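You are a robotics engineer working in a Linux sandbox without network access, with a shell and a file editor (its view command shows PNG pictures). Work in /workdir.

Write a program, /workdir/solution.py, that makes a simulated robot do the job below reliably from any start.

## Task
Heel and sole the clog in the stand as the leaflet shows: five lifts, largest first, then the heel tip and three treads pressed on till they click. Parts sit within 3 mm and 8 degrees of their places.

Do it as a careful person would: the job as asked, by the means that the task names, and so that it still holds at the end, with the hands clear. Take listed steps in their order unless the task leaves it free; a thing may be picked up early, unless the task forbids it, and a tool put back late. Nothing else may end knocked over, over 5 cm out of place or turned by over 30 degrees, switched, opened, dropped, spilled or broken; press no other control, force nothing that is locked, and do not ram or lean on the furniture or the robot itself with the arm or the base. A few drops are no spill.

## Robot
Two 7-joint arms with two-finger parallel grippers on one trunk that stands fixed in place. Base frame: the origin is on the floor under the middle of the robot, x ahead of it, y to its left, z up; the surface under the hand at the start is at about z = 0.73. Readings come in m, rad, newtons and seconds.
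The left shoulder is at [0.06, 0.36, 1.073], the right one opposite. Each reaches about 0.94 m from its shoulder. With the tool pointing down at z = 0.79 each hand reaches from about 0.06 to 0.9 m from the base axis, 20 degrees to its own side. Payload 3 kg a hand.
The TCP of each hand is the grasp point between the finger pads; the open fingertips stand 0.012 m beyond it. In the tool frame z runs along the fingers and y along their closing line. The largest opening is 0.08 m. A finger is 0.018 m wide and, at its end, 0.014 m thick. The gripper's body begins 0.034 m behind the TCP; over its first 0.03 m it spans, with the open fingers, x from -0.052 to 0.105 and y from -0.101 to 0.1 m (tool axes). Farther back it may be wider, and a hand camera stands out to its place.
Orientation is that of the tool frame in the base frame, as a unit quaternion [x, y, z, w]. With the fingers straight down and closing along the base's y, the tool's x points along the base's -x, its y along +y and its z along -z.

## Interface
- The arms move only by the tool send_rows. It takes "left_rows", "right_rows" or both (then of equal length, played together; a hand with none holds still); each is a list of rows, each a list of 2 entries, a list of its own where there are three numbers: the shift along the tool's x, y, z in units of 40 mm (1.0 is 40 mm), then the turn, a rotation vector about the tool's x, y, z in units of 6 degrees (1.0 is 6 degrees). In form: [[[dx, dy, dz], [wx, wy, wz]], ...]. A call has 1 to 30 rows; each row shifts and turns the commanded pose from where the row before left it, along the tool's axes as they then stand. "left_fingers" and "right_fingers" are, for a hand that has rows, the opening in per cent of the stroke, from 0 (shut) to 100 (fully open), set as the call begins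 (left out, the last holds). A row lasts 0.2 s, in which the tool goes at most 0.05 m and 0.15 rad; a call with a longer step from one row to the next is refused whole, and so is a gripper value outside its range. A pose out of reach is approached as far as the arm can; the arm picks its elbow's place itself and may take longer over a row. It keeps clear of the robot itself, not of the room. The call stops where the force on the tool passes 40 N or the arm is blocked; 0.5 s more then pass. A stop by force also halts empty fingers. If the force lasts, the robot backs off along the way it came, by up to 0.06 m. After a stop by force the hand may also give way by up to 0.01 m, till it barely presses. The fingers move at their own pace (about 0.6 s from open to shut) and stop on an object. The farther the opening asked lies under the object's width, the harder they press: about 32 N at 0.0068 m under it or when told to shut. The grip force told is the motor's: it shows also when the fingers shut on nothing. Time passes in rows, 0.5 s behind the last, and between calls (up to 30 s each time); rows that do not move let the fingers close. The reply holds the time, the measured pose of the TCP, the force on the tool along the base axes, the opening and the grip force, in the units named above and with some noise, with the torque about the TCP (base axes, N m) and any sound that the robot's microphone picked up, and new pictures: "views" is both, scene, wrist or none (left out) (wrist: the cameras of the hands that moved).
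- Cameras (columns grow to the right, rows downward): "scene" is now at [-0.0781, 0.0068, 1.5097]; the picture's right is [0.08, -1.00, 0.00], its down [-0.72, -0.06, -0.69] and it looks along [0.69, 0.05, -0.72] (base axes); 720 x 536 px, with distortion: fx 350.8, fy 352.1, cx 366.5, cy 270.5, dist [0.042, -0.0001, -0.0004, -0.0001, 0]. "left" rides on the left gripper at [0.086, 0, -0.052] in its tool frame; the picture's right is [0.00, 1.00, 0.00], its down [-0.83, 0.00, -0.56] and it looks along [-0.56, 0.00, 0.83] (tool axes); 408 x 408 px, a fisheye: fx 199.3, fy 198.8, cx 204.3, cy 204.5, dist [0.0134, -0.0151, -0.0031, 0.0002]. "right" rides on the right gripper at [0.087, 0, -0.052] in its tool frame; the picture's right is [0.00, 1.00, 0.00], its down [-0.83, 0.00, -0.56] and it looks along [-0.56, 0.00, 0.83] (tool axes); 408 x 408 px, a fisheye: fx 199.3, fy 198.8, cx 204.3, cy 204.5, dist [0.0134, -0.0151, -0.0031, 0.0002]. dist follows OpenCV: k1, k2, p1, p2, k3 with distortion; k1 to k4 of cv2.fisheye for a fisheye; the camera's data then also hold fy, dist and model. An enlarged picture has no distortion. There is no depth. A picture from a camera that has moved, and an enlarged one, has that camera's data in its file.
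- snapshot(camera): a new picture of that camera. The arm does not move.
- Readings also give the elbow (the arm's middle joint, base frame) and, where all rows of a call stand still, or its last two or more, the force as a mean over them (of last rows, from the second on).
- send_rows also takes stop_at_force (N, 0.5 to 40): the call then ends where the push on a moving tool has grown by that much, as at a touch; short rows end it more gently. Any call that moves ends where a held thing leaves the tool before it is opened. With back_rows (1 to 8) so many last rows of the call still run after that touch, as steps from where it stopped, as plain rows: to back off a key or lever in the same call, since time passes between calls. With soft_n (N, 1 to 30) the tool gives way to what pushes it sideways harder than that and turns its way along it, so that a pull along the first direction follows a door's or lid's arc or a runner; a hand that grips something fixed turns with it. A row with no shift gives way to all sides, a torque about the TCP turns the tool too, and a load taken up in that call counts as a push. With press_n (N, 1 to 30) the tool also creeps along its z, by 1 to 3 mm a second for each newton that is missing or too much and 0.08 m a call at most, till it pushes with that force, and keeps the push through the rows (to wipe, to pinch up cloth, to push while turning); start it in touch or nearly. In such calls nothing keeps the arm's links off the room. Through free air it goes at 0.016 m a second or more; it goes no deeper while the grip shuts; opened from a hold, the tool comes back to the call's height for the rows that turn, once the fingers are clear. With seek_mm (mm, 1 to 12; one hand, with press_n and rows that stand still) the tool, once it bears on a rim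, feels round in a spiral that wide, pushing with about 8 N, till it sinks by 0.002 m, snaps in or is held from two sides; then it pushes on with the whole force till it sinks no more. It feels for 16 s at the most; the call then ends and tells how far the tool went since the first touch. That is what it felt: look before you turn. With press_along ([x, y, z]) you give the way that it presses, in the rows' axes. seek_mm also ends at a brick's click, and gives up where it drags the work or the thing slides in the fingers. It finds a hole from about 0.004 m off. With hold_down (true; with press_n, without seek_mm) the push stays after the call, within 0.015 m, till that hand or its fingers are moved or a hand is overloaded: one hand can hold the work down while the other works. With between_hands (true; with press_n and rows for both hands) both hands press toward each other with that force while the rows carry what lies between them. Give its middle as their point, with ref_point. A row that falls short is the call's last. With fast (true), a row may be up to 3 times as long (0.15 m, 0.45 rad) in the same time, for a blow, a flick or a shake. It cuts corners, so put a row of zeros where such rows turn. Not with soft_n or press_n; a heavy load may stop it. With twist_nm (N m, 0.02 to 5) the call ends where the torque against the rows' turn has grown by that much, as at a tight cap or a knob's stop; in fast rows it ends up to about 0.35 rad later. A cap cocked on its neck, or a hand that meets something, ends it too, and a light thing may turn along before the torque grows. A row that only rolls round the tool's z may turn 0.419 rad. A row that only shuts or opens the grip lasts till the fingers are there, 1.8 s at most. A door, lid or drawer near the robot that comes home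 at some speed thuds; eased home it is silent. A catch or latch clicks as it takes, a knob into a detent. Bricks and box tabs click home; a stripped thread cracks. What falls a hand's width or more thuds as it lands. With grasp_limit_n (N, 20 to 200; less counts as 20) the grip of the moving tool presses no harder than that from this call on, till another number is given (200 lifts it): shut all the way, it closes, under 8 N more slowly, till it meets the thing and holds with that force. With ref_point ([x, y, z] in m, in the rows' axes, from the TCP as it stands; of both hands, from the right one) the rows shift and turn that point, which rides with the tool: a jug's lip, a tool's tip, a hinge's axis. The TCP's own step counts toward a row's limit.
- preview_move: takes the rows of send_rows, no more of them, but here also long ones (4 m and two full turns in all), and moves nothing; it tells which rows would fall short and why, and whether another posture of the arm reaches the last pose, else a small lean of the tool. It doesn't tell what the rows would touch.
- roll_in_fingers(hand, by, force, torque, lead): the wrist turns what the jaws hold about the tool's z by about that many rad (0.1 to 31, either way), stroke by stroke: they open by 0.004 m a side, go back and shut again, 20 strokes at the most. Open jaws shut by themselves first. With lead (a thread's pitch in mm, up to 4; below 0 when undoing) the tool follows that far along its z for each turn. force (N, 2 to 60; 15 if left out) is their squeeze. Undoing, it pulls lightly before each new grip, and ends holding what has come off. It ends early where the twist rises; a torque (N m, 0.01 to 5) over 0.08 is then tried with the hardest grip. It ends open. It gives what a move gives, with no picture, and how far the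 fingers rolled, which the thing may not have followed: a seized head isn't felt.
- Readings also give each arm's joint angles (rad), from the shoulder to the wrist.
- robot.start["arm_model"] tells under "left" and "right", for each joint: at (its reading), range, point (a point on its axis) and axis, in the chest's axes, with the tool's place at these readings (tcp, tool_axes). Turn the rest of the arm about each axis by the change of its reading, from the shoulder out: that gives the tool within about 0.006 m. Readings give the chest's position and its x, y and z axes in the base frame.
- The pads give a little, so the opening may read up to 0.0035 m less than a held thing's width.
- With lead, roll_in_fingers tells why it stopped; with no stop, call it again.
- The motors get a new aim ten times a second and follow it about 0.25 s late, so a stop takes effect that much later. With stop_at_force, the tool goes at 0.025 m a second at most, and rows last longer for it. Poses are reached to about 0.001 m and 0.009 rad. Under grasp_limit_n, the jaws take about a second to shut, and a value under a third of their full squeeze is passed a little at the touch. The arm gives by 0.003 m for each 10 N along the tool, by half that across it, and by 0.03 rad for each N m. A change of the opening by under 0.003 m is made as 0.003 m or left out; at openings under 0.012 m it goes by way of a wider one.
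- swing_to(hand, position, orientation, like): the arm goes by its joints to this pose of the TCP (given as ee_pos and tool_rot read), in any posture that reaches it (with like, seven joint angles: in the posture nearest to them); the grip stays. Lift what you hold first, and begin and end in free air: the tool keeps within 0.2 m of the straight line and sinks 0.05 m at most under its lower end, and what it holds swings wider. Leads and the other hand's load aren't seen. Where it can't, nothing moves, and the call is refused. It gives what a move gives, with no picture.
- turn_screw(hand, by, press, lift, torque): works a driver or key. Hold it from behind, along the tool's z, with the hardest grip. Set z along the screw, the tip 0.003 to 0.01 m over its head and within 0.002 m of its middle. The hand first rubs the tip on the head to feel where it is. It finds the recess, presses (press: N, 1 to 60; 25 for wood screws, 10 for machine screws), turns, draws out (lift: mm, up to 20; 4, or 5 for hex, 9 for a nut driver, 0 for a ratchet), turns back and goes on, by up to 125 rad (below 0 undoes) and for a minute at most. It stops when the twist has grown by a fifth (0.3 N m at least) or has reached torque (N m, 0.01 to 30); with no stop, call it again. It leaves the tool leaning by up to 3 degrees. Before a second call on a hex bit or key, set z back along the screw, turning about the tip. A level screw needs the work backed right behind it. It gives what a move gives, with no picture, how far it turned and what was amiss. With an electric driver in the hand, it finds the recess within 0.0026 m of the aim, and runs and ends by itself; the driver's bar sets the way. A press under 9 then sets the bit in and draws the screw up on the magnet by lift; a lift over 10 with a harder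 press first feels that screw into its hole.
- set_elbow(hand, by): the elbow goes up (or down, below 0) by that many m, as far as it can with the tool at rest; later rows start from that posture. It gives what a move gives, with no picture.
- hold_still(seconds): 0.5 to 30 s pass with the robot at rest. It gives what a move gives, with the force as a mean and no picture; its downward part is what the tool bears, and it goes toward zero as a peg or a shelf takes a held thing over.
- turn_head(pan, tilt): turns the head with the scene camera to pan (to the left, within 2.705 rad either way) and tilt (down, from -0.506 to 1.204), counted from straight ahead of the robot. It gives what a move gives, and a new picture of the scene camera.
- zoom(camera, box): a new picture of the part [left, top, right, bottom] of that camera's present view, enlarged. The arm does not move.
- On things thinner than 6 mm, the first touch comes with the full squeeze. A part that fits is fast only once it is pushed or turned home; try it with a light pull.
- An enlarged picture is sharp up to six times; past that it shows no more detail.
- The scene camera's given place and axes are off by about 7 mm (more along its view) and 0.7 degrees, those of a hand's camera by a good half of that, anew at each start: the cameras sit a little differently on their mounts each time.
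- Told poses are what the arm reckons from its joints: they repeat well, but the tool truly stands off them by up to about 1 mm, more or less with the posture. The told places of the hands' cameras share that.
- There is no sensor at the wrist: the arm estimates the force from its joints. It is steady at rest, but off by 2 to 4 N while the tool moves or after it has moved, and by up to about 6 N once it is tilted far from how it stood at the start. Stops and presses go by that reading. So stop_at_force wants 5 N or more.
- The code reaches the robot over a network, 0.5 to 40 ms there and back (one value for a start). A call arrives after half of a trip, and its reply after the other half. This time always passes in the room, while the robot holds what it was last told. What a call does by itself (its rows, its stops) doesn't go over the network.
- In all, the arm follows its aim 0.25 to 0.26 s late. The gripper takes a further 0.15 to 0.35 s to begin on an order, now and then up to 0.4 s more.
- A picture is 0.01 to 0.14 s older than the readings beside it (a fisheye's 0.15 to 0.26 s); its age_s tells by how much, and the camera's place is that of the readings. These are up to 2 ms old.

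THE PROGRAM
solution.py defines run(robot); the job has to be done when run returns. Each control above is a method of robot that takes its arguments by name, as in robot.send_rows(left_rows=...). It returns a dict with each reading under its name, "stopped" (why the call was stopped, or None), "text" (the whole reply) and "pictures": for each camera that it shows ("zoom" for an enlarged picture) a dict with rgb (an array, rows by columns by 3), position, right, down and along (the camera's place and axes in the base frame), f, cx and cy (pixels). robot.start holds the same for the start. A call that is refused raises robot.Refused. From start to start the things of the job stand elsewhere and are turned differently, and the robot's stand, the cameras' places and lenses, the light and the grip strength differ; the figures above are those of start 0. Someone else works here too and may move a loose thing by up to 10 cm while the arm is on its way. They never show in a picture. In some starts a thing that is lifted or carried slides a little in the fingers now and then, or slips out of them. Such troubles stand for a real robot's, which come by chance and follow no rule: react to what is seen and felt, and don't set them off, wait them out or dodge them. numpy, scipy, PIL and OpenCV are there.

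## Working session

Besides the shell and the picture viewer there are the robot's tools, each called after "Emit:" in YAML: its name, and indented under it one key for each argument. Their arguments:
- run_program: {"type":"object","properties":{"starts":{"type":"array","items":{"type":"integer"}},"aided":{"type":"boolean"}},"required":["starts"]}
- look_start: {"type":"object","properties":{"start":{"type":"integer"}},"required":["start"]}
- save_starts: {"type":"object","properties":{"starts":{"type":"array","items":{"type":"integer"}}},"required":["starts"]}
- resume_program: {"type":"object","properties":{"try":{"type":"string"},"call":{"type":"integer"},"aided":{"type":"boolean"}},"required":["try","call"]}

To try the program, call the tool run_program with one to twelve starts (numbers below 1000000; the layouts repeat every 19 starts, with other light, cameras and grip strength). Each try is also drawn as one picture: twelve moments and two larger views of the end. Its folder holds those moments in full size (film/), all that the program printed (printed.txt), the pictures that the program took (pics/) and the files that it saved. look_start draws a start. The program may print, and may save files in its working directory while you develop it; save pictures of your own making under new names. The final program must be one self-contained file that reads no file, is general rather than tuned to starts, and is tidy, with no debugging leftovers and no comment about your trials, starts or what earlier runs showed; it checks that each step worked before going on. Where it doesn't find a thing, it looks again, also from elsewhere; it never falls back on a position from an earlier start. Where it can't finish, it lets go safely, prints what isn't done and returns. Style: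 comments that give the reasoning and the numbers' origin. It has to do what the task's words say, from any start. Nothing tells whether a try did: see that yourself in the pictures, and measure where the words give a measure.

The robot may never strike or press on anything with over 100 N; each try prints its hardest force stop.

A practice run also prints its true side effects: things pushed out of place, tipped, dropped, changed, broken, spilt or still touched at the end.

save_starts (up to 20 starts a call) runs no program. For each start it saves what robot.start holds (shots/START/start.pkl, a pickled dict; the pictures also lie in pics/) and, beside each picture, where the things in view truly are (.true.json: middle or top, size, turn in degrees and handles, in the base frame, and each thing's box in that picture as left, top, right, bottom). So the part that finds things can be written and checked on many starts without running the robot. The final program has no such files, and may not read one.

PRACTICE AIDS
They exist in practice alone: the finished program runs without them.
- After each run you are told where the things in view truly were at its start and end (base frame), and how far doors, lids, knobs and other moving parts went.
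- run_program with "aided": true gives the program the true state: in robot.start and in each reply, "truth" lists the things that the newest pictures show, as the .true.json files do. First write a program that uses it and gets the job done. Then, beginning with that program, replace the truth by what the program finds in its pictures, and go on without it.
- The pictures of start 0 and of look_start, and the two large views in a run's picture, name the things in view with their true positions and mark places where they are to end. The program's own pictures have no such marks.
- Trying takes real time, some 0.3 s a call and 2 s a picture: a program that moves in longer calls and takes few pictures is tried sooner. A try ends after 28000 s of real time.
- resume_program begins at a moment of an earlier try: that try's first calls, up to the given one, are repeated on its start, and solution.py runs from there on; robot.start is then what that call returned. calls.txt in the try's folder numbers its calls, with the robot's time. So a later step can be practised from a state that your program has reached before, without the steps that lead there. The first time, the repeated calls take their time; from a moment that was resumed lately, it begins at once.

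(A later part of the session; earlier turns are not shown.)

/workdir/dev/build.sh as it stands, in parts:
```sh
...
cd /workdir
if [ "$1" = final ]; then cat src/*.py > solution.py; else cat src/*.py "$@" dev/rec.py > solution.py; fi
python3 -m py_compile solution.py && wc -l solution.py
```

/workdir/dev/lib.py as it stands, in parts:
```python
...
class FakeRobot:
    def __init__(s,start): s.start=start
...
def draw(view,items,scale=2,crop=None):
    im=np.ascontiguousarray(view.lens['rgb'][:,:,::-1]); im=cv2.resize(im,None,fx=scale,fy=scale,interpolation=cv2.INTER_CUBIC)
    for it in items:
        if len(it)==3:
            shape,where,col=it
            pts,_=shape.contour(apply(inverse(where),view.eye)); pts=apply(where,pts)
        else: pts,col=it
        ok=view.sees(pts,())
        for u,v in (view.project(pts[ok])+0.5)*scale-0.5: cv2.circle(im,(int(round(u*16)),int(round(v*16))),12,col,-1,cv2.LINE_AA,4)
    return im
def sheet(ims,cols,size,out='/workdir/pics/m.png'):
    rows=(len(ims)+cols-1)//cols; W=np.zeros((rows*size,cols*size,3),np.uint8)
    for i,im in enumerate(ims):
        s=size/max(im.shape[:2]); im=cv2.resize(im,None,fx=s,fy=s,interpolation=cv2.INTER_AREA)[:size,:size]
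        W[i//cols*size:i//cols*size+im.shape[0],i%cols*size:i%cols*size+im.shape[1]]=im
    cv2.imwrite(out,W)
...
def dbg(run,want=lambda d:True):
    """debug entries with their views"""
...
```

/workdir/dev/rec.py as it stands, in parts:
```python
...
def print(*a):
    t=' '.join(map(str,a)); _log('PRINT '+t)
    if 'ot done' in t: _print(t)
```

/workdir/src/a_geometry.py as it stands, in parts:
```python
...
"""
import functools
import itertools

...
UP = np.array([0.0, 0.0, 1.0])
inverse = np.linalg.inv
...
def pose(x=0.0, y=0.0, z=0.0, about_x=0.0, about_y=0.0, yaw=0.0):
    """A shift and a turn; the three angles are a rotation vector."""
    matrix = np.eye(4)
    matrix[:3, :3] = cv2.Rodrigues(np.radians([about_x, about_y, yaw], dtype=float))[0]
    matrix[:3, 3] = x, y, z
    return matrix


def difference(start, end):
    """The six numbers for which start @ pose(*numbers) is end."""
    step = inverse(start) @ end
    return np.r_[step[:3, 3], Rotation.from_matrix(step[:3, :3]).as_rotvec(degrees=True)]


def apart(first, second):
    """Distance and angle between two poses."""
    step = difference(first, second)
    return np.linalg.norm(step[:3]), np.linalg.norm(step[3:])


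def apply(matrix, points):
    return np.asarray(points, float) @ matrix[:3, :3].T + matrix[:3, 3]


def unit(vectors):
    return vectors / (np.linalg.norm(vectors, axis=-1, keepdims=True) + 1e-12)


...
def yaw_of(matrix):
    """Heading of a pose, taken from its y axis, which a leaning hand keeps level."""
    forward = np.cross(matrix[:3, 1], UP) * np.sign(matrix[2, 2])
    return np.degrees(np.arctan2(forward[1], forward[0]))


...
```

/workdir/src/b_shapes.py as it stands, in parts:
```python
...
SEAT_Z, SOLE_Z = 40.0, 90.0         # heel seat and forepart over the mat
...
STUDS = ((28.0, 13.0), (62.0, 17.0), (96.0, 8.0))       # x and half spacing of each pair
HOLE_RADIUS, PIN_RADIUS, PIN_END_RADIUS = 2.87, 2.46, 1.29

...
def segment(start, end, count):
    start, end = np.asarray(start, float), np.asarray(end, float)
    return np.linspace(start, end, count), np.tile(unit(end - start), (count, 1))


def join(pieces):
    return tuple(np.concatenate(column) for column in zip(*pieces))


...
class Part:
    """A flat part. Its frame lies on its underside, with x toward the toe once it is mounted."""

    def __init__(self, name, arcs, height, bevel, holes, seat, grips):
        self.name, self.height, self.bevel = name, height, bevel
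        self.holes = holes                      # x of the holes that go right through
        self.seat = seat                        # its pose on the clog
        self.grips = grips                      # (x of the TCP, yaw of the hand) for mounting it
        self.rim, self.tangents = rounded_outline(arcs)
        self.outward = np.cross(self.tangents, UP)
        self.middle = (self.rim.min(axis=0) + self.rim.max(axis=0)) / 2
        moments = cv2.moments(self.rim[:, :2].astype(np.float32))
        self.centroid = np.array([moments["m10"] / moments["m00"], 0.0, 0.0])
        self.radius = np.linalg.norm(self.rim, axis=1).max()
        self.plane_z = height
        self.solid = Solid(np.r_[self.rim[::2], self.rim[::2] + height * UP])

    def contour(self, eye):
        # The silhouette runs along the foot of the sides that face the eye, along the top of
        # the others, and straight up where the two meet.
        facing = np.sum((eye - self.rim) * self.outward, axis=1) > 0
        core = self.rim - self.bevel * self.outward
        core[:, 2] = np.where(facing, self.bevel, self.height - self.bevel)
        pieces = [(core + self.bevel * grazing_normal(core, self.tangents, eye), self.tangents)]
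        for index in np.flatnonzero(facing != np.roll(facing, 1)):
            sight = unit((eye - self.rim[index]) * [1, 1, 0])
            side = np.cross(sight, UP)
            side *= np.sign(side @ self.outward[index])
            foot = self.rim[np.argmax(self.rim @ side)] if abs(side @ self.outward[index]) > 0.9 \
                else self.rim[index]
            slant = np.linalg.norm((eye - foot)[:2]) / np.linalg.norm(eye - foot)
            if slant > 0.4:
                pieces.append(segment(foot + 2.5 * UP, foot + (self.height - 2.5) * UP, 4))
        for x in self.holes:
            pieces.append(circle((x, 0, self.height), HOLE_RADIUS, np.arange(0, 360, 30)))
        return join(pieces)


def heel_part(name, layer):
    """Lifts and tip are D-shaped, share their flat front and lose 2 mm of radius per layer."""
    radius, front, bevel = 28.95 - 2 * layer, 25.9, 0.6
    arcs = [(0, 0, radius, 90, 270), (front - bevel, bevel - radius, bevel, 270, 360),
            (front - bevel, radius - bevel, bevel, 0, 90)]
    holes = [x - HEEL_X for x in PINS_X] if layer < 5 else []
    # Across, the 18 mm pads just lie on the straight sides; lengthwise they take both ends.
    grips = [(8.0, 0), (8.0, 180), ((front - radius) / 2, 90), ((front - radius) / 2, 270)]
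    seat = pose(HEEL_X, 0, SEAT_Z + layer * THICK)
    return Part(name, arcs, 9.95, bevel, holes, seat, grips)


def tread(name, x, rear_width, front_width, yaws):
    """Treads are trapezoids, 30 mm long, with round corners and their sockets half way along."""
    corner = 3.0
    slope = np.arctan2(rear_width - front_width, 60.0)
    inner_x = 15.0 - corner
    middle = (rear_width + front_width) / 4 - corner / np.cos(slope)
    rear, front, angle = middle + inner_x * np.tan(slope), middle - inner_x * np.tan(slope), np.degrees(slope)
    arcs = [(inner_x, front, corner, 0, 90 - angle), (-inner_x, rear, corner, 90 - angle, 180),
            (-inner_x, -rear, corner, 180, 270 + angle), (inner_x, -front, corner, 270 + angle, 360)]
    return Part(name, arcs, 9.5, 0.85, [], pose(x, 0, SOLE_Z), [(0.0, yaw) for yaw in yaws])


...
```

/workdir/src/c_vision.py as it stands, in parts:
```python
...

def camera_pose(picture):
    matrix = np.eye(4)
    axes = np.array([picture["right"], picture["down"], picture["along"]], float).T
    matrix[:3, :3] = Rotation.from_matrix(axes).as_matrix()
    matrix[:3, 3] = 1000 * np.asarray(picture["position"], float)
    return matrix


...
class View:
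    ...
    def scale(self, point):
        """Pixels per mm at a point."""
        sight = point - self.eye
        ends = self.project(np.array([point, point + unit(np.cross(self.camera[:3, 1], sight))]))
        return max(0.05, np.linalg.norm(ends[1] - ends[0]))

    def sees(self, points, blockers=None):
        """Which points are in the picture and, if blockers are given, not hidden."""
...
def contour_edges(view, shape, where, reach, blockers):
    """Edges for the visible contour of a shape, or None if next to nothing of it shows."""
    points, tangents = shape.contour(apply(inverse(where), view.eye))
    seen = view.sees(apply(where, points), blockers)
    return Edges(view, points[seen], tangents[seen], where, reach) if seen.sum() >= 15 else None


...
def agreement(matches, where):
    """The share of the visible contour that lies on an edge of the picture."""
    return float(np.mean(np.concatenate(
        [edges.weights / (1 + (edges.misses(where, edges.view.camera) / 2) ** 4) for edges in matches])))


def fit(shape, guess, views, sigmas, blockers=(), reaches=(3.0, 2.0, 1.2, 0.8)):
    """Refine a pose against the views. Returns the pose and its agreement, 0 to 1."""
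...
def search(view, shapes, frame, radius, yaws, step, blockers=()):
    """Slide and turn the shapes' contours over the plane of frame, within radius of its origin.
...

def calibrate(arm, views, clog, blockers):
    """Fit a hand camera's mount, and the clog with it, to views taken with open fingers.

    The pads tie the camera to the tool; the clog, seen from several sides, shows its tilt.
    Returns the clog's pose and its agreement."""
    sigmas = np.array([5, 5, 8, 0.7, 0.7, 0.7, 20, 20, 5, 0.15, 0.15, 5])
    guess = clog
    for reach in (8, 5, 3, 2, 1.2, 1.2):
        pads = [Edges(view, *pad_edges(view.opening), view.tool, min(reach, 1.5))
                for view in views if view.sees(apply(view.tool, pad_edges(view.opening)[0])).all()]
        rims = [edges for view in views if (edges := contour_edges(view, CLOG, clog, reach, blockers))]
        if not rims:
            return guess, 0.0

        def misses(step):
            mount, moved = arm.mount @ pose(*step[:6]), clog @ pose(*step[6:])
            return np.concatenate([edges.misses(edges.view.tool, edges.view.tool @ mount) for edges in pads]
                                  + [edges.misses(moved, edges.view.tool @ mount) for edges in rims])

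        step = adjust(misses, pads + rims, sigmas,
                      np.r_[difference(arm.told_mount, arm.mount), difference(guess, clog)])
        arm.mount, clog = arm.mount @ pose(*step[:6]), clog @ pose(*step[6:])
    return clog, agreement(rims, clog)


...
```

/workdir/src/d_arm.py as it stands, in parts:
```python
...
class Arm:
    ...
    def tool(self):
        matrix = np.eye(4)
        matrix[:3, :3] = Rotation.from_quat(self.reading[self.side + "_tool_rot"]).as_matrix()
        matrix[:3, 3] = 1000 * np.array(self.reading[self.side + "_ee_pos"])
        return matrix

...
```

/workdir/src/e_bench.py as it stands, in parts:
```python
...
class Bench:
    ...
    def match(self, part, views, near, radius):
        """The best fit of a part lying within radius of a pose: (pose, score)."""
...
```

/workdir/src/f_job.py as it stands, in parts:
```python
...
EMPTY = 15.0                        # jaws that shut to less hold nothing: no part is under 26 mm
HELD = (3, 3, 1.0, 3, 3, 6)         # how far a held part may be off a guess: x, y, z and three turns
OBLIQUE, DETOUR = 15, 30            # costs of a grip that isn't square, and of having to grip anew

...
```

View /workdir/pics/m.png

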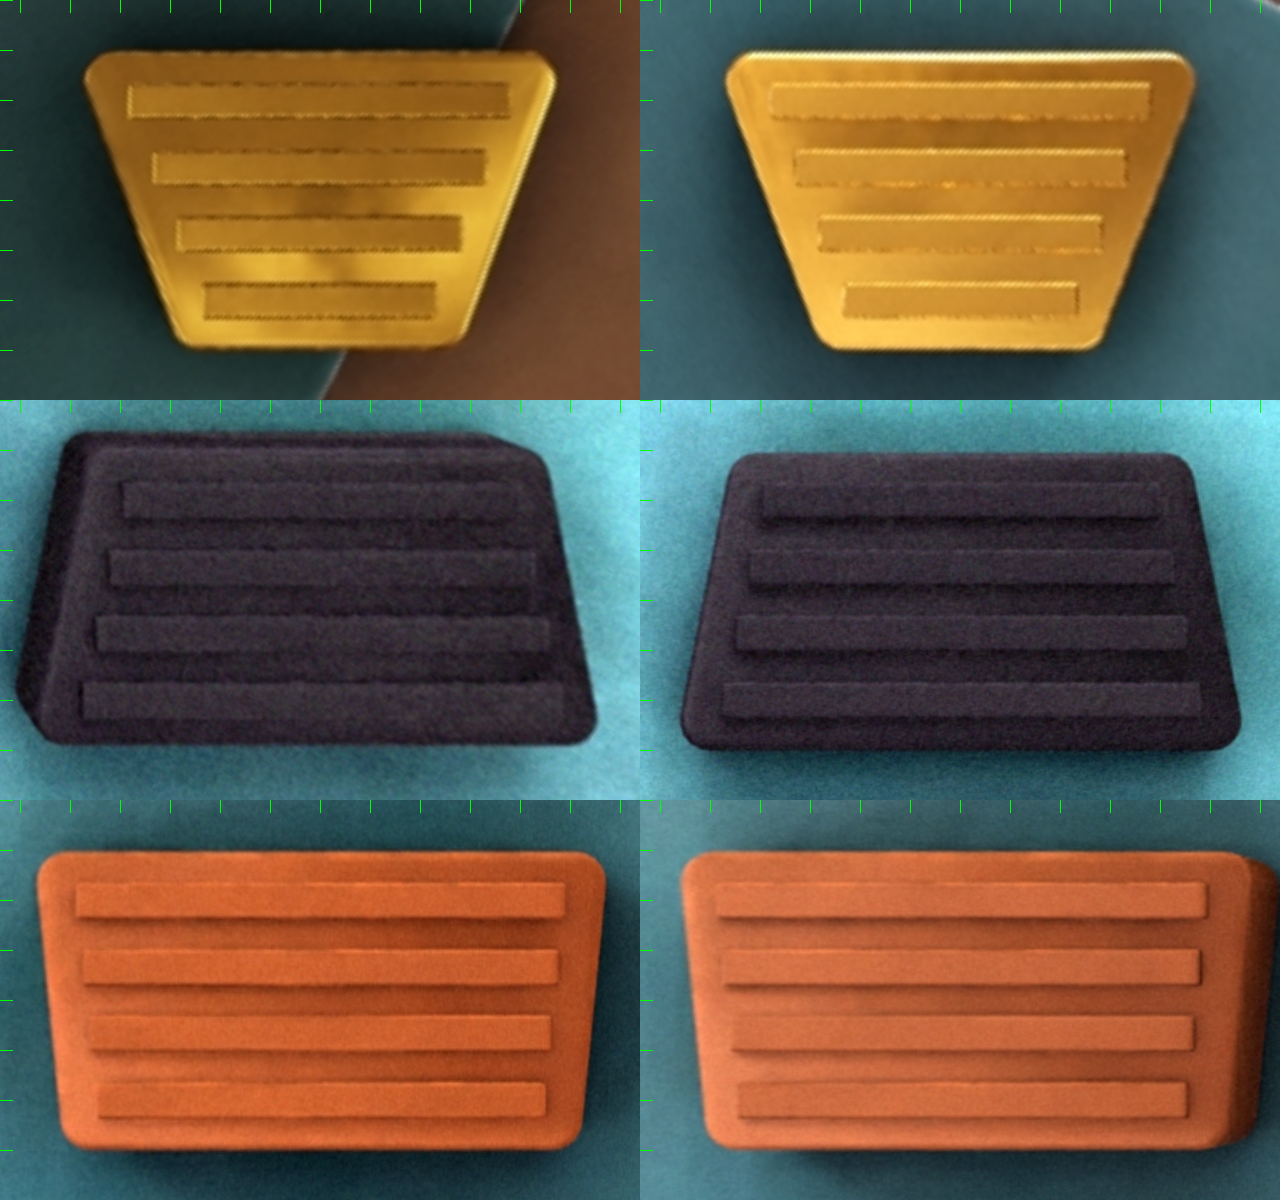

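```bash
cd /workdir && python3 - <<'E'
import re,glob
import numpy as np
for f in sorted(glob.glob('/workdir/runs/016*/log.txt')):
    prev=None
    for l in open(f):
        m=re.match(r'\[(\d+)\] (\w+) (.*?) \(\(\[(.*?)\]\), (.*)\)',l)
        if m and m[2] in('grip','seat','posts','last') and 'lift' in m[3]:
            v=np.array(eval(m[4]))
            first=m[2]=='grip' and prev=='last'
            lim={'grip':(1.3,1.3) if first else (.3,.7),'seat':(1.2,1.2),'posts':(1.2,.6),'last':(1.8,1.5)}[m[2]]
            if abs(v[:3]).max()>lim[0] or abs(v[3:]).max()>lim[1] or (m[2]!='seat' and float(m[5].split(',')[0])<.6): print(f[14:24],l.strip())
            prev=m[2]
E
grep -h -E "touch|down heel" runs/016*/log.txt
```

```text
016_start0 [149] grip smallest lift (([ 0.44, -0.51,  0.05, -0.3 ,  0.14,  3.57]), 0.69, 51.1)
016_start0 [180] seat smallest lift (([ 0.27,  0.27,  0.41,  0.06, -0.08,  1.37]), [0.93, 0.93, 0.36])
016_start1 [86] posts largest lift (([-1.4 ,  0.27, -0.02, -0.01,  0.04,  0.01]), 0.82)
016_start1 [153] last medium lift (([-1.63,  3.09,  0.21, -0.44,  1.89, -4.12]), 0.06)
016_start1 [230] posts small lift (([-1.21, -0.01, -0.08,  0.01, -0.01, -0.14]), 0.89)
016_start1 [254] grip smallest lift (([ 0.02,  0.4 , -0.4 ,  0.09, -0.23,  0.02]), 0.52, 41.2)
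016_start1 [257] posts smallest lift (([ 1.68, -0.1 ,  0.05,  0.01, -0.  ,  0.1 ]), 0.85)
016_start2 [43] grip largest lift (([ 0.32, -0.  , -1.11, -0.  , -2.59,  0.11]), 1.0, 57.0)
016_start2 [236] grip smallest lift (([ 0.01,  0.34, -4.37,  0.36, -1.93,  0.51]), 0.91, 46.0)
016_start3 [229] seat medium lift (([ 0.22, -0.2 ,  1.31,  0.22,  0.32,  0.4 ]), [0.74, 0.74, 0.65])
016_start4 [122] grip small lift (([ 0.39, -0.15,  0.15, -0.05, -0.2 ,  0.28]), 0.58, 45.1)
016_start4 [171] grip smallest lift (([ 2.98, -0.02,  0.17,  0.39, -4.25, -1.75]), 0.87, 41.3)
016_start5 [170] last smallest lift (([ 0.91,  0.35,  1.46, -0.15, -1.27, -0.1 ]), 0.57)
[203] touch heel tip (([ 0.01,  0.27, -2.29,  0.11,  0.09,  0.21]), False)
[204] down heel tip (([-0.01,  0.86, -0.78, -0.14,  0.  ,  0.29]), True, [-2.9, 2.0, 15.8])
[282] setdown heel tip (([ 510.  , -130.  ,  730.91]), 0, 0.0)
[314] touch heel tip (([ 0.26, -0.3 , -1.32,  0.12, -0.13,  0.19]), False)
[315] down heel tip (([ 0.46, -0.61, -0.32,  0.12,  0.1 ,  0.19]), True, [-7.0, -3.4, 18.1])
[277] setdown heel tip (([ 450.  , -130.  ,  730.61]), 0, 0.0)
[307] touch heel tip (([-0.6 , -0.26, -1.24,  0.02,  0.07, -0.12]), False)
[309] down heel tip (([-1.  , -1.14, -0.13, -0.06, -0.01, -0.12]), True, [-6.7, -2.2, 27.1])
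[328] touch heel tip (([ 0.65,  0.03, -2.32,  0.19, -0.21, -0.03]), False)
[330] down heel tip (([ 0.92,  0.31, -1.25,  0.18,  0.37, -0.03]), True, [-6.7, 3.3, 27.5])
[200] setdown heel tip (([410.  , -30.  , 730.02]), 0, 0.0)
[227] touch heel tip (([-0.26,  0.4 , -1.55,  0.02, -0.  ,  0.01]), False)
[229] down heel tip (([-0.88,  1.5 , -0.16, -0.15, -0.  ,  0.01]), True, [-4.6, 3.4, 27.6])
[213] setdown heel tip (([470.  , -30.  , 730.34]), 0, 0.0)
[242] touch heel tip (([-0.32,  0.53, -1.82, -0.13,  0.  , -0.28]), False)
[243] down heel tip (([-0.33,  0.73, -0.62, -0.13, -0.16, -0.28]), True, [-3.8, 3.1, 16.3])
```

```bash
cd /workdir && python3 - <<'E'
s=open('src/b_shapes.py').read()
s=s.replace('''    def __init__(self, name, arcs, height, bevel, holes, seat, grips):
        self.name, self.height, self.bevel = name, height, bevel
        self.holes = holes                      # x of the holes that go right through
''','''    def __init__(self, name, arcs, height, bevel, seat, grips, holes=(), ribs=()):
        self.name, self.height, self.bevel = name, height, bevel
        self.holes = holes                      # x of the holes that go right through
        self.ribs = ribs                        # x and half length of the ribs on its top
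''')
s=s.replace('''    def contour(self, eye):
        # The silhouette runs''','''    def squeezed(self, along, by):
        """The part as it is when the jaws shorten it along some direction."""
        part, depth = copy.copy(self), (self.rim - self.middle) @ along
        part.rim = self.rim - np.outer(depth, along) * by / np.ptp(depth)
        return part

    def contour(self, eye, enlarged=False):
        # The silhouette runs''')
s=s.replace('''np.arange(0, 360, 30)))
        return join(pieces)


def heel_part''','''np.arange(0, 360, 30)))
        for (x, half), side in itertools.product(self.ribs if enlarged else (), (-1, 1)):
            pieces.append(segment((x + 1.7 * side, 3 - half, RIB_Z), (x + 1.7 * side, half - 3, RIB_Z), 4))
            pieces.append(segment((x - 0.7, side * half, RIB_Z), (x + 0.7, side * half, RIB_Z), 2))
        return join(pieces)


def heel_part''')
s=s.replace('return Part(name, arcs, 9.95, bevel, holes, seat, grips)','return Part(name, arcs, 9.95, bevel, seat, grips, holes=holes)')
s=s.replace('''    return Part(name, arcs, 9.5, 0.85, [], pose(x, 0, SOLE_Z), [(0.0, yaw) for yaw in yaws])''',
'''    ribs = [(at, (rear_width + front_width) / 4 - at * np.tan(slope) - 4) for at in np.linspace(-10, 10, 4)]
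    return Part(name, arcs, 9.5, 0.85, pose(x, 0, SOLE_Z), [(0.0, yaw) for yaw in yaws], ribs=ribs)''')
s=s.replace('HOLE_RADIUS, PIN_RADIUS','RIB_Z = 9.8                         # half way up the ribs of a tread\nHOLE_RADIUS, PIN_RADIUS')
s=s.replace('    def contour(self, eye):','    def contour(self, eye, enlarged=False):')
open('src/b_shapes.py','w').write(s)
s=open('src/a_geometry.py').read()
s=s.replace('import functools\n','import copy\nimport functools\n')
open('src/a_geometry.py','w').write(s)
s=open('src/c_vision.py').read()
s=s.replace('''    points, tangents = shape.contour(apply(inverse(where), view.eye))
    seen = view.sees(apply(where, points), blockers)''','''    points, tangents = shape.contour(apply(inverse(where), view.eye), view.scale(where[:3, 3]) > 3)
    seen = view.sees(apply(where, points), blockers)''')
open('src/c_vision.py','w').write(s)
for f in ('dev/rec.py','dev/lib.py'):
    s=open(f).read()
    s=s.replace('shape.contour(apply(inverse(where),view.eye))','shape.contour(apply(inverse(where),view.eye),view.scale(where[:3,3])>3)')
    open(f,'w').write(s)
E
cat > dev/t12.py <<'E'
import sys; sys.path.insert(0,'/workdir/dev')
from lib import *
for s in range(6):
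    for d in dbg(f'016_start{s}',lambda d:d['tag']=='shut' and d['name'] in('heel tip','toe plate')):
        p,v,g=d['part'],d['view'],d['where']; along=(inverse(g)@v.tool)[:3,1]; along=unit(along*[1,1,0])
        rim=apply(inverse(v.tool)@g,p.rim); w=np.ptp(rim[abs(rim[:,0])<9,1])
        out=[]
        for by in (0,.6,1.2,1.8,2.4):
            ww,sc=fit(p.squeezed(along,by),g,[v],(3,3,5,1,1,6)); out.append('%.2f(%.2f)'%(difference(g,ww)[2],sc))
        print(s,p.name,round(yaw_of(inverse(g)@v.tool)),'short %.1f'%(w-v.opening),out)
E
python3 dev/t12.py
```

```text
0 heel tip 180 short 2.3 ['-1.83(0.98)', '-0.91(0.99)', '-0.00(0.99)', '0.94(0.98)', '1.85(0.96)']
0 toe plate 50 short 15.8 ['2.26(0.25)', '2.17(0.22)', '4.19(0.23)', '3.20(0.21)', '3.60(0.22)']
0 toe plate 90 short 0.5 ['0.07(0.93)', '0.76(0.89)', '1.67(0.83)', '2.28(0.79)', '2.91(0.71)']
1 heel tip -110 short 2.8 ['-0.35(0.83)', '0.11(0.83)', '0.56(0.82)', '1.04(0.82)', '1.53(0.82)']
1 heel tip 90 short 2.3 ['-0.86(0.99)', '-0.56(0.99)', '-0.01(0.99)', '0.68(0.99)', '1.37(0.96)']
1 toe plate 25 short -1.6 ['0.17(0.82)', '0.67(0.81)', '1.04(0.80)', '1.51(0.76)', '2.07(0.76)']
2 heel tip -40 short 3.0 ['-1.41(0.98)', '-0.96(0.99)', '-0.49(0.99)', '-0.02(0.99)', '0.46(0.99)']
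2 heel tip 0 short 2.5 ['-1.33(0.98)', '-0.73(0.98)', '-0.13(0.96)', '0.49(0.95)', '1.16(0.92)']
2 toe plate 90 short 0.5 ['-0.12(0.92)', '0.49(0.90)', '1.27(0.84)', '1.64(0.81)', '3.15(0.70)']
3 heel tip 90 short 2.7 ['-0.23(0.85)', '0.18(0.84)', '0.75(0.78)', '1.01(0.79)', '1.28(0.75)']
3 toe plate -90 short 0.6 ['0.57(0.86)', '1.17(0.86)', '1.77(0.83)', '2.56(0.75)', '3.19(0.67)']
4 heel tip -130 short 2.5 ['-1.43(0.53)', '-0.98(0.53)', '-0.54(0.53)', '-0.06(0.54)', '0.40(0.53)']
4 heel tip -180 short 2.3 ['-1.70(0.88)', '-1.01(0.90)', '-0.19(0.85)', '0.70(0.84)', '1.57(0.84)']
4 toe plate 90 short 0.3 ['0.07(0.92)', '0.51(0.89)', '0.76(0.84)', '0.66(0.80)', '1.23(0.67)']
5 heel tip 0 short 2.6 ['-1.92(0.85)', '-1.20(0.86)', '-0.39(0.89)', '0.47(0.90)', '1.41(0.88)']
5 heel tip -180 short 2.5 ['-1.73(0.99)', '-0.88(0.99)', '0.03(0.99)', '1.00(0.96)', '1.94(0.94)']
5 toe plate 90 short 0.6 ['0.48(0.91)', '1.22(0.92)', '1.85(0.88)', '2.04(0.75)', '1.97(0.74)']
```

```bash
cd /workdir && python3 - <<'E'
s=open('src/c_vision.py').read()
s=s.replace('''def calibrate(arm, views, clog, blockers):''','''def fit_held(part, view, grip, widely=True):
    """How a part sits in the fingers now. Returns the tool's pose in its frame and the agreement."""
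    guess = view.tool @ inverse(grip)

    def between_pads(where):
        rim = apply(inverse(view.tool) @ where, part.rim + part.height / 2 * UP)
        sides = rim[abs(rim[:, 0]) < 9, 1]
        return np.array([sides.min(), sides.max()]) if len(sides) else np.zeros(2)

    def attempt(start):
        # The pads give by 1.1 mm; what more the opening lacks, rubber has given.
        lack = np.ptp(between_pads(start)) - view.opening - 1.1
        along = unit((inverse(start) @ view.tool)[:3, 1] * [1, 1, 0])
        where, score = fit(part.squeezed(along, 0 if part.holes else np.clip(lack, 0, 2.5)), start, [view], HELD)
        score *= abs(between_pads(where) - np.array([-0.5, 0.5]) * view.opening).max() < 3
        # Of two fits that are about as good, the one nearer to how it sat before is the likelier.
        return score - np.dot(apart(guess, where), (0.006, 0.003)), where, score

    best = attempt(guess)
    # It may have turned as the jaws shut, slid down, or swung about their closing line.
    for swing, sunk in itertools.product((0, 10, -10, 22, -22, 36, -36) if widely else (), (0, 4)):
        if best[2] > 0.8:
            break
        frame = view.tool @ pose(z=6 + sunk, about_y=swing) @ pose(z=-6) @ inverse(grip)
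        start = search(view, [part], frame, 14, range(-48, 49, 3), 1.0)[0][2]
        best = max(best, attempt(start), key=lambda result: result[0])
    return inverse(best[1]) @ view.tool, best[2]


def calibrate(arm, views, clog, blockers):''')
s=s.replace('''def camera_pose(picture):''','''HELD = (3, 3, 2, 3, 3, 6)           # how far a held part may be off a guess: x, y, z and three turns


def camera_pose(picture):''')
open('src/c_vision.py','w').write(s)
s=open('src/f_job.py').read()
s=s.replace('''HELD = (3, 3, 1.0, 3, 3, 6)         # how far a held part may be off a guess: x, y, z and three turns
''','')
open('src/f_job.py','w').write(s)
E
cat > dev/t13.py <<'E'
import sys; sys.path.insert(0,'/workdir/dev')
from lib import *
rng=np.random.default_rng(0); ims=[]; bad=0; n=0
for run in sys.argv[1:]:
    last=None
    for d in dbg(run,lambda d:d['tag'] in('shut','grip')):
        p,v=d['part'],d['view']
        if d['tag']=='shut': grip=inverse(d['where'])@v.tool; continue
        if last is not None and np.allclose(last,v.tool,atol=.5): continue
        last=v.tool
        t=time.time(); g,sc=fit_held(p,v,grip); t=time.time()-t; w=v.tool@inverse(g)
        dd=difference(v.tool@inverse(grip),w); 
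        pg=g@pose(rng.uniform(-3,3),0,rng.uniform(-1,5),0,rng.uniform(-12,12),rng.uniform(-3,3))
        g2,sc2=fit_held(p,v,pg); e=difference(w,v.tool@inverse(g2)); n+=1
        flag=abs(e[:2]).max()>.6 or sc<.7
        if flag or not p.holes or abs(dd).max()>1.3: print(run,d['n'],p.name,dd,'%.2f %.1fs'%(sc,t),'| perturbed',e,'%.2f'%sc2,'<<<'*int(flag))
        if flag: bad+=1; ims.append(draw(v,[(p,w,(255,0,255)),(p,v.tool@inverse(g2),(0,255,0))],1))
        grip=g
print(bad,n); 
if ims: sheet(ims[:12],4,400)
E
python3 dev/t13.py 016_start{0,1,2,3,4,5}
```

```text
016_start0 149 smallest lift [ 0.43 -0.52  0.06 -0.31  0.15  3.55] 1.00 0.0s | perturbed [ 0.04  0.02 -0.03  0.03 -0.04 -0.02] 1.00 
016_start0 194 heel tip [ 0.45 -0.18 -0.   -0.19 -0.68  0.21] 0.99 0.0s | perturbed [-1.74  0.09  1.49 -0.01  1.55 -0.14] 0.95 <<<
016_start0 196 heel tip [ 0.02 -0.04 -0.07 -0.12  0.03  0.07] 0.98 0.0s | perturbed [-1.43  0.08  1.21  0.02  1.22 -0.16] 0.98 <<<
016_start0 199 heel tip [-0.73  0.1   0.62 -0.1   0.55 -0.47] 0.97 0.0s | perturbed [-1.38  0.08  1.18 -0.06  1.24 -0.12] 0.94 <<<
016_start0 224 toe plate [  5.66  10.11   0.21   0.02   0.31 -39.84] 0.93 0.0s | perturbed [-0.   -0.21 -0.18 -0.22 -0.01 -0.02] 0.92 
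016_start0 244 toe plate [ 0.06  0.14  0.12 -0.64  0.37 -0.03] 0.96 0.0s | perturbed [-0.08  1.07  0.82  0.64  0.16  0.06] 0.89 <<<
016_start0 247 toe plate [ 0.06  0.01 -0.16  0.72 -0.14 -0.01] 0.84 0.0s | perturbed [-0.    0.1   0.09  0.06 -0.01 -0.04] 0.84 
016_start1 83 largest lift [ 1.3   0.29  0.6   0.38 -0.26  0.14] 0.97 0.0s | perturbed [-0.04  0.17  0.1   0.12 -0.1   0.08] 0.86 
016_start1 282 heel tip [ 0.61  1.46  0.37 -0.57 -1.53 -0.94] 0.99 0.0s | perturbed [-0.05 -0.21  0.15 -0.03  0.07  0.02] 0.99 
016_start1 303 heel tip [ 0.62 -0.72 -0.13 -0.61  0.05 -0.35] 0.89 0.0s | perturbed [ 0.    0.5   0.35  0.39 -0.13  0.11] 0.90 
016_start1 306 heel tip [-0.03  0.    0.08 -0.21 -0.28  0.31] 0.96 0.0s | perturbed [ 0.01  0.36  0.26  0.35 -0.22  0.3 ] 0.96 
016_start1 309 heel tip [-0.02  0.99  0.63  0.98 -0.1   0.17] 0.95 0.0s | perturbed [ 0.09  0.35  0.26  0.33 -0.18  0.42] 0.94 
016_start1 333 toe plate [ 0.21 -0.55 -0.1   0.13 -0.   -0.66] 0.84 0.0s | perturbed [-0.14 -0.05 -0.11  0.    0.2  -0.07] 0.83 
016_start2 43 largest lift [ 0.34 -0.   -1.13 -0.01 -2.6   0.1 ] 1.00 0.0s | perturbed [ 0.01 -0.   -0.01 -0.01 -0.02  0.01] 0.99 
016_start2 236 smallest lift [-0.    0.21 -4.48  0.26 -1.87  0.4 ] 0.97 0.1s | perturbed [-0.   -0.12 -0.09 -0.11  0.03 -0.06] 0.96 
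016_start2 277 heel tip [ 0.26  0.46  0.06  0.63 -0.21 -0.17] 0.89 0.0s | perturbed [ 0.46 -0.36  0.39 -0.59 -0.18  0.12] 0.89 
016_start2 297 heel tip [-0.47  0.02 -0.   -0.28  0.17 -0.05] 0.97 0.0s | perturbed [ 1.85 -0.05  1.19 -0.5  -1.24  0.14] 0.94 <<<
016_start2 299 heel tip [-0.1   0.03 -0.09  0.03  0.07 -0.06] 0.96 0.0s | perturbed [ 0.35 -0.01  0.22  0.1  -0.25 -0.07] 0.97 
016_start2 302 heel tip [ 0.47  0.    0.31  0.04 -0.37 -0.01] 0.95 0.0s | perturbed [ 0. -0.  0.  0. -0. -0.] 0.95 
016_start2 327 toe plate [-0.27  0.   -0.25  0.2   0.08 -0.19] 0.91 0.0s | perturbed [ 0.02 -0.11 -0.07 -0.09 -0.07  0.1 ] 0.91 
016_start3 317 heel tip [-0.1   0.23 -0.04 -0.2   0.22 -1.17] 0.93 0.0s | perturbed [-0.02  0.11  0.05  0.09 -0.05  0.06] 0.91 
016_start3 320 heel tip [ 0.04  0.27  0.14  0.18 -0.07  0.36] 0.98 0.0s | perturbed [-0.01  0.24  0.14  0.07  0.1  -0.13] 0.98 
016_start3 323 heel tip [ 0.01  0.6   0.36  0.4  -0.12  0.29] 0.96 0.0s | perturbed [-0.03  0.39  0.22  0.29 -0.11  0.25] 0.95 
016_start3 350 toe plate [-0.04 -0.14  0.47 -0.26 -0.1   0.27] 0.76 0.5s | perturbed [-0.37  3.04  0.35 -6.14  2.47  0.39] 0.56 <<<
016_start3 352 toe plate [ 0.12  0.12 -0.05  0.3  -0.83 -0.39] 0.89 0.0s | perturbed [ 0.02 -0.07  0.07 -0.1  -0.07  0.03] 0.88 
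016_start3 355 toe plate [-0.12  0.17 -0.24 -0.04  0.83  0.01] 0.95 0.0s | perturbed [-0.01 -0.    0.   -0.01  0.01  0.01] 0.96 
016_start3 358 toe plate [ 0.21 -0.06 -1.3   0.38 -1.76 -0.04] 0.85 0.0s | perturbed [-0.2  -0.02 -0.15 -0.27  1.39  0.11] 0.97 
016_start3 361 toe plate [-0.22  0.11 -0.3  -0.3   1.78  0.12] 0.96 0.0s | perturbed [-0.46  3.71  1.   -9.97  3.33  0.54] 0.63 <<<
016_start3 364 toe plate [ 0.04 -0.11  0.1   0.02 -0.33 -0.07] 0.97 0.0s | perturbed [-0.06 -2.54  2.41  0.32  0.67  0.08] 0.66 <<<
016_start3 367 toe plate [-0.03  0.1  -0.1  -0.02  0.3   0.02] 0.96 0.0s | perturbed [ 0.   -0.06  0.04 -0.04  0.05  0.03] 0.96 
016_start3 370 toe plate [ 0.03 -0.07  0.09  0.04 -0.32 -0.02] 0.97 0.0s | perturbed [-0.    0.   -0.    0.01 -0.02 -0.01] 0.97 
016_start3 373 toe plate [-0.03  0.07 -0.1  -0.07  0.36  0.01] 0.96 0.0s | perturbed [-0.02  0.04 -0.03  0.02  0.    0.04] 0.96 
016_start3 376 toe plate [ 0.05 -0.11  0.12  0.02 -0.42 -0.02] 0.97 0.0s | perturbed [ 0.23  0.3   0.7   2.59 -1.03 -0.62] 0.76 
016_start3 379 toe plate [-0.05  0.14 -0.15  0.01  0.4   0.02] 0.97 0.0s | perturbed [-0.   -0.02  0.01 -0.01  0.01  0.01] 0.96 
016_start4 171 smallest lift [ 3.07 -0.07  0.12  0.19 -4.27 -2.28] 0.99 0.0s | perturbed [ 0.1  -0.   -0.07  0.   -0.08 -0.01] 0.99 
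016_start4 200 heel tip [ 0.91  0.91 -0.6   0.56 -0.17  0.27] 0.98 0.0s | perturbed [-0.13 -0.14  0.15 -0.22 -0.02 -0.11] 0.98 
016_start4 220 heel tip [ 0.39  0.13  0.13  0.31 -0.11  0.26] 0.82 0.0s | perturbed [-0.91 -0.    0.73  0.01  0.64 -0.11] 0.80 <<<
016_start4 222 heel tip [ 0.11 -0.02 -0.06 -0.02 -0.01  0.02] 0.98 0.0s | perturbed [-0.19  0.01  0.16 -0.    0.15 -0.02] 0.98 
016_start4 225 heel tip [-0.76  0.07  0.6  -0.04  0.53 -0.14] 0.93 0.0s | perturbed [-0.34  0.02  0.29  0.02  0.33  0.05] 0.93 
016_start4 257 toe plate [-0.27  0.04  0.07 -0.43 -0.18  0.59] 0.90 0.0s | perturbed [-0.    0.01  0.    0.02  0.01 -0.01] 0.89 
016_start4 259 toe plate [ 0.08  0.21  0.17  0.25  0.04 -0.36] 0.87 0.0s | perturbed [ 0.01  0.15  0.11  0.13 -0.02 -0.03] 0.89 
016_start5 213 heel tip [-0.29 -0.18 -0.11 -0.25 -0.65 -0.03] 0.94 0.0s | perturbed [ 0.75  0.04  0.9   0.38 -1.27 -0.11] 0.96 <<<
016_start5 233 heel tip [-0.44  0.77  0.41  0.08 -0.45 -0.31] 0.89 0.0s | perturbed [-0.97 -0.01  0.78  0.27  0.8   0.61] 0.87 <<<
016_start5 235 heel tip [0.04 0.11 0.05 0.2  0.05 0.46] 0.99 0.0s | perturbed [-0.13 -0.01  0.1   0.06  0.09  0.06] 0.99 
016_start5 238 heel tip [-0.52 -0.04  0.38 -0.05  0.38  0.01] 0.94 0.0s | perturbed [-0.51 -0.01  0.4  -0.01  0.41 -0.03] 0.94 
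016_start5 263 toe plate [-0.27 -0.27  0.15 -0.25  0.36 -0.24] 0.91 0.0s | perturbed [ 0.01  0.09  0.07  0.1  -0.01 -0.02] 0.91 
016_start5 266 toe plate [ 0.    0.29  0.17  0.6  -0.12 -0.21] 0.85 0.0s | perturbed [-0.    0.05  0.04  0.02  0.01  0.  ] 0.85 
016_start5 270 toe plate [0.05 0.09 0.05 0.1  0.01 0.14] 0.85 0.0s | perturbed [-0.51 -0.67  1.19 -6.13  2.99 -0.51] 0.59 <<<
12 140
```

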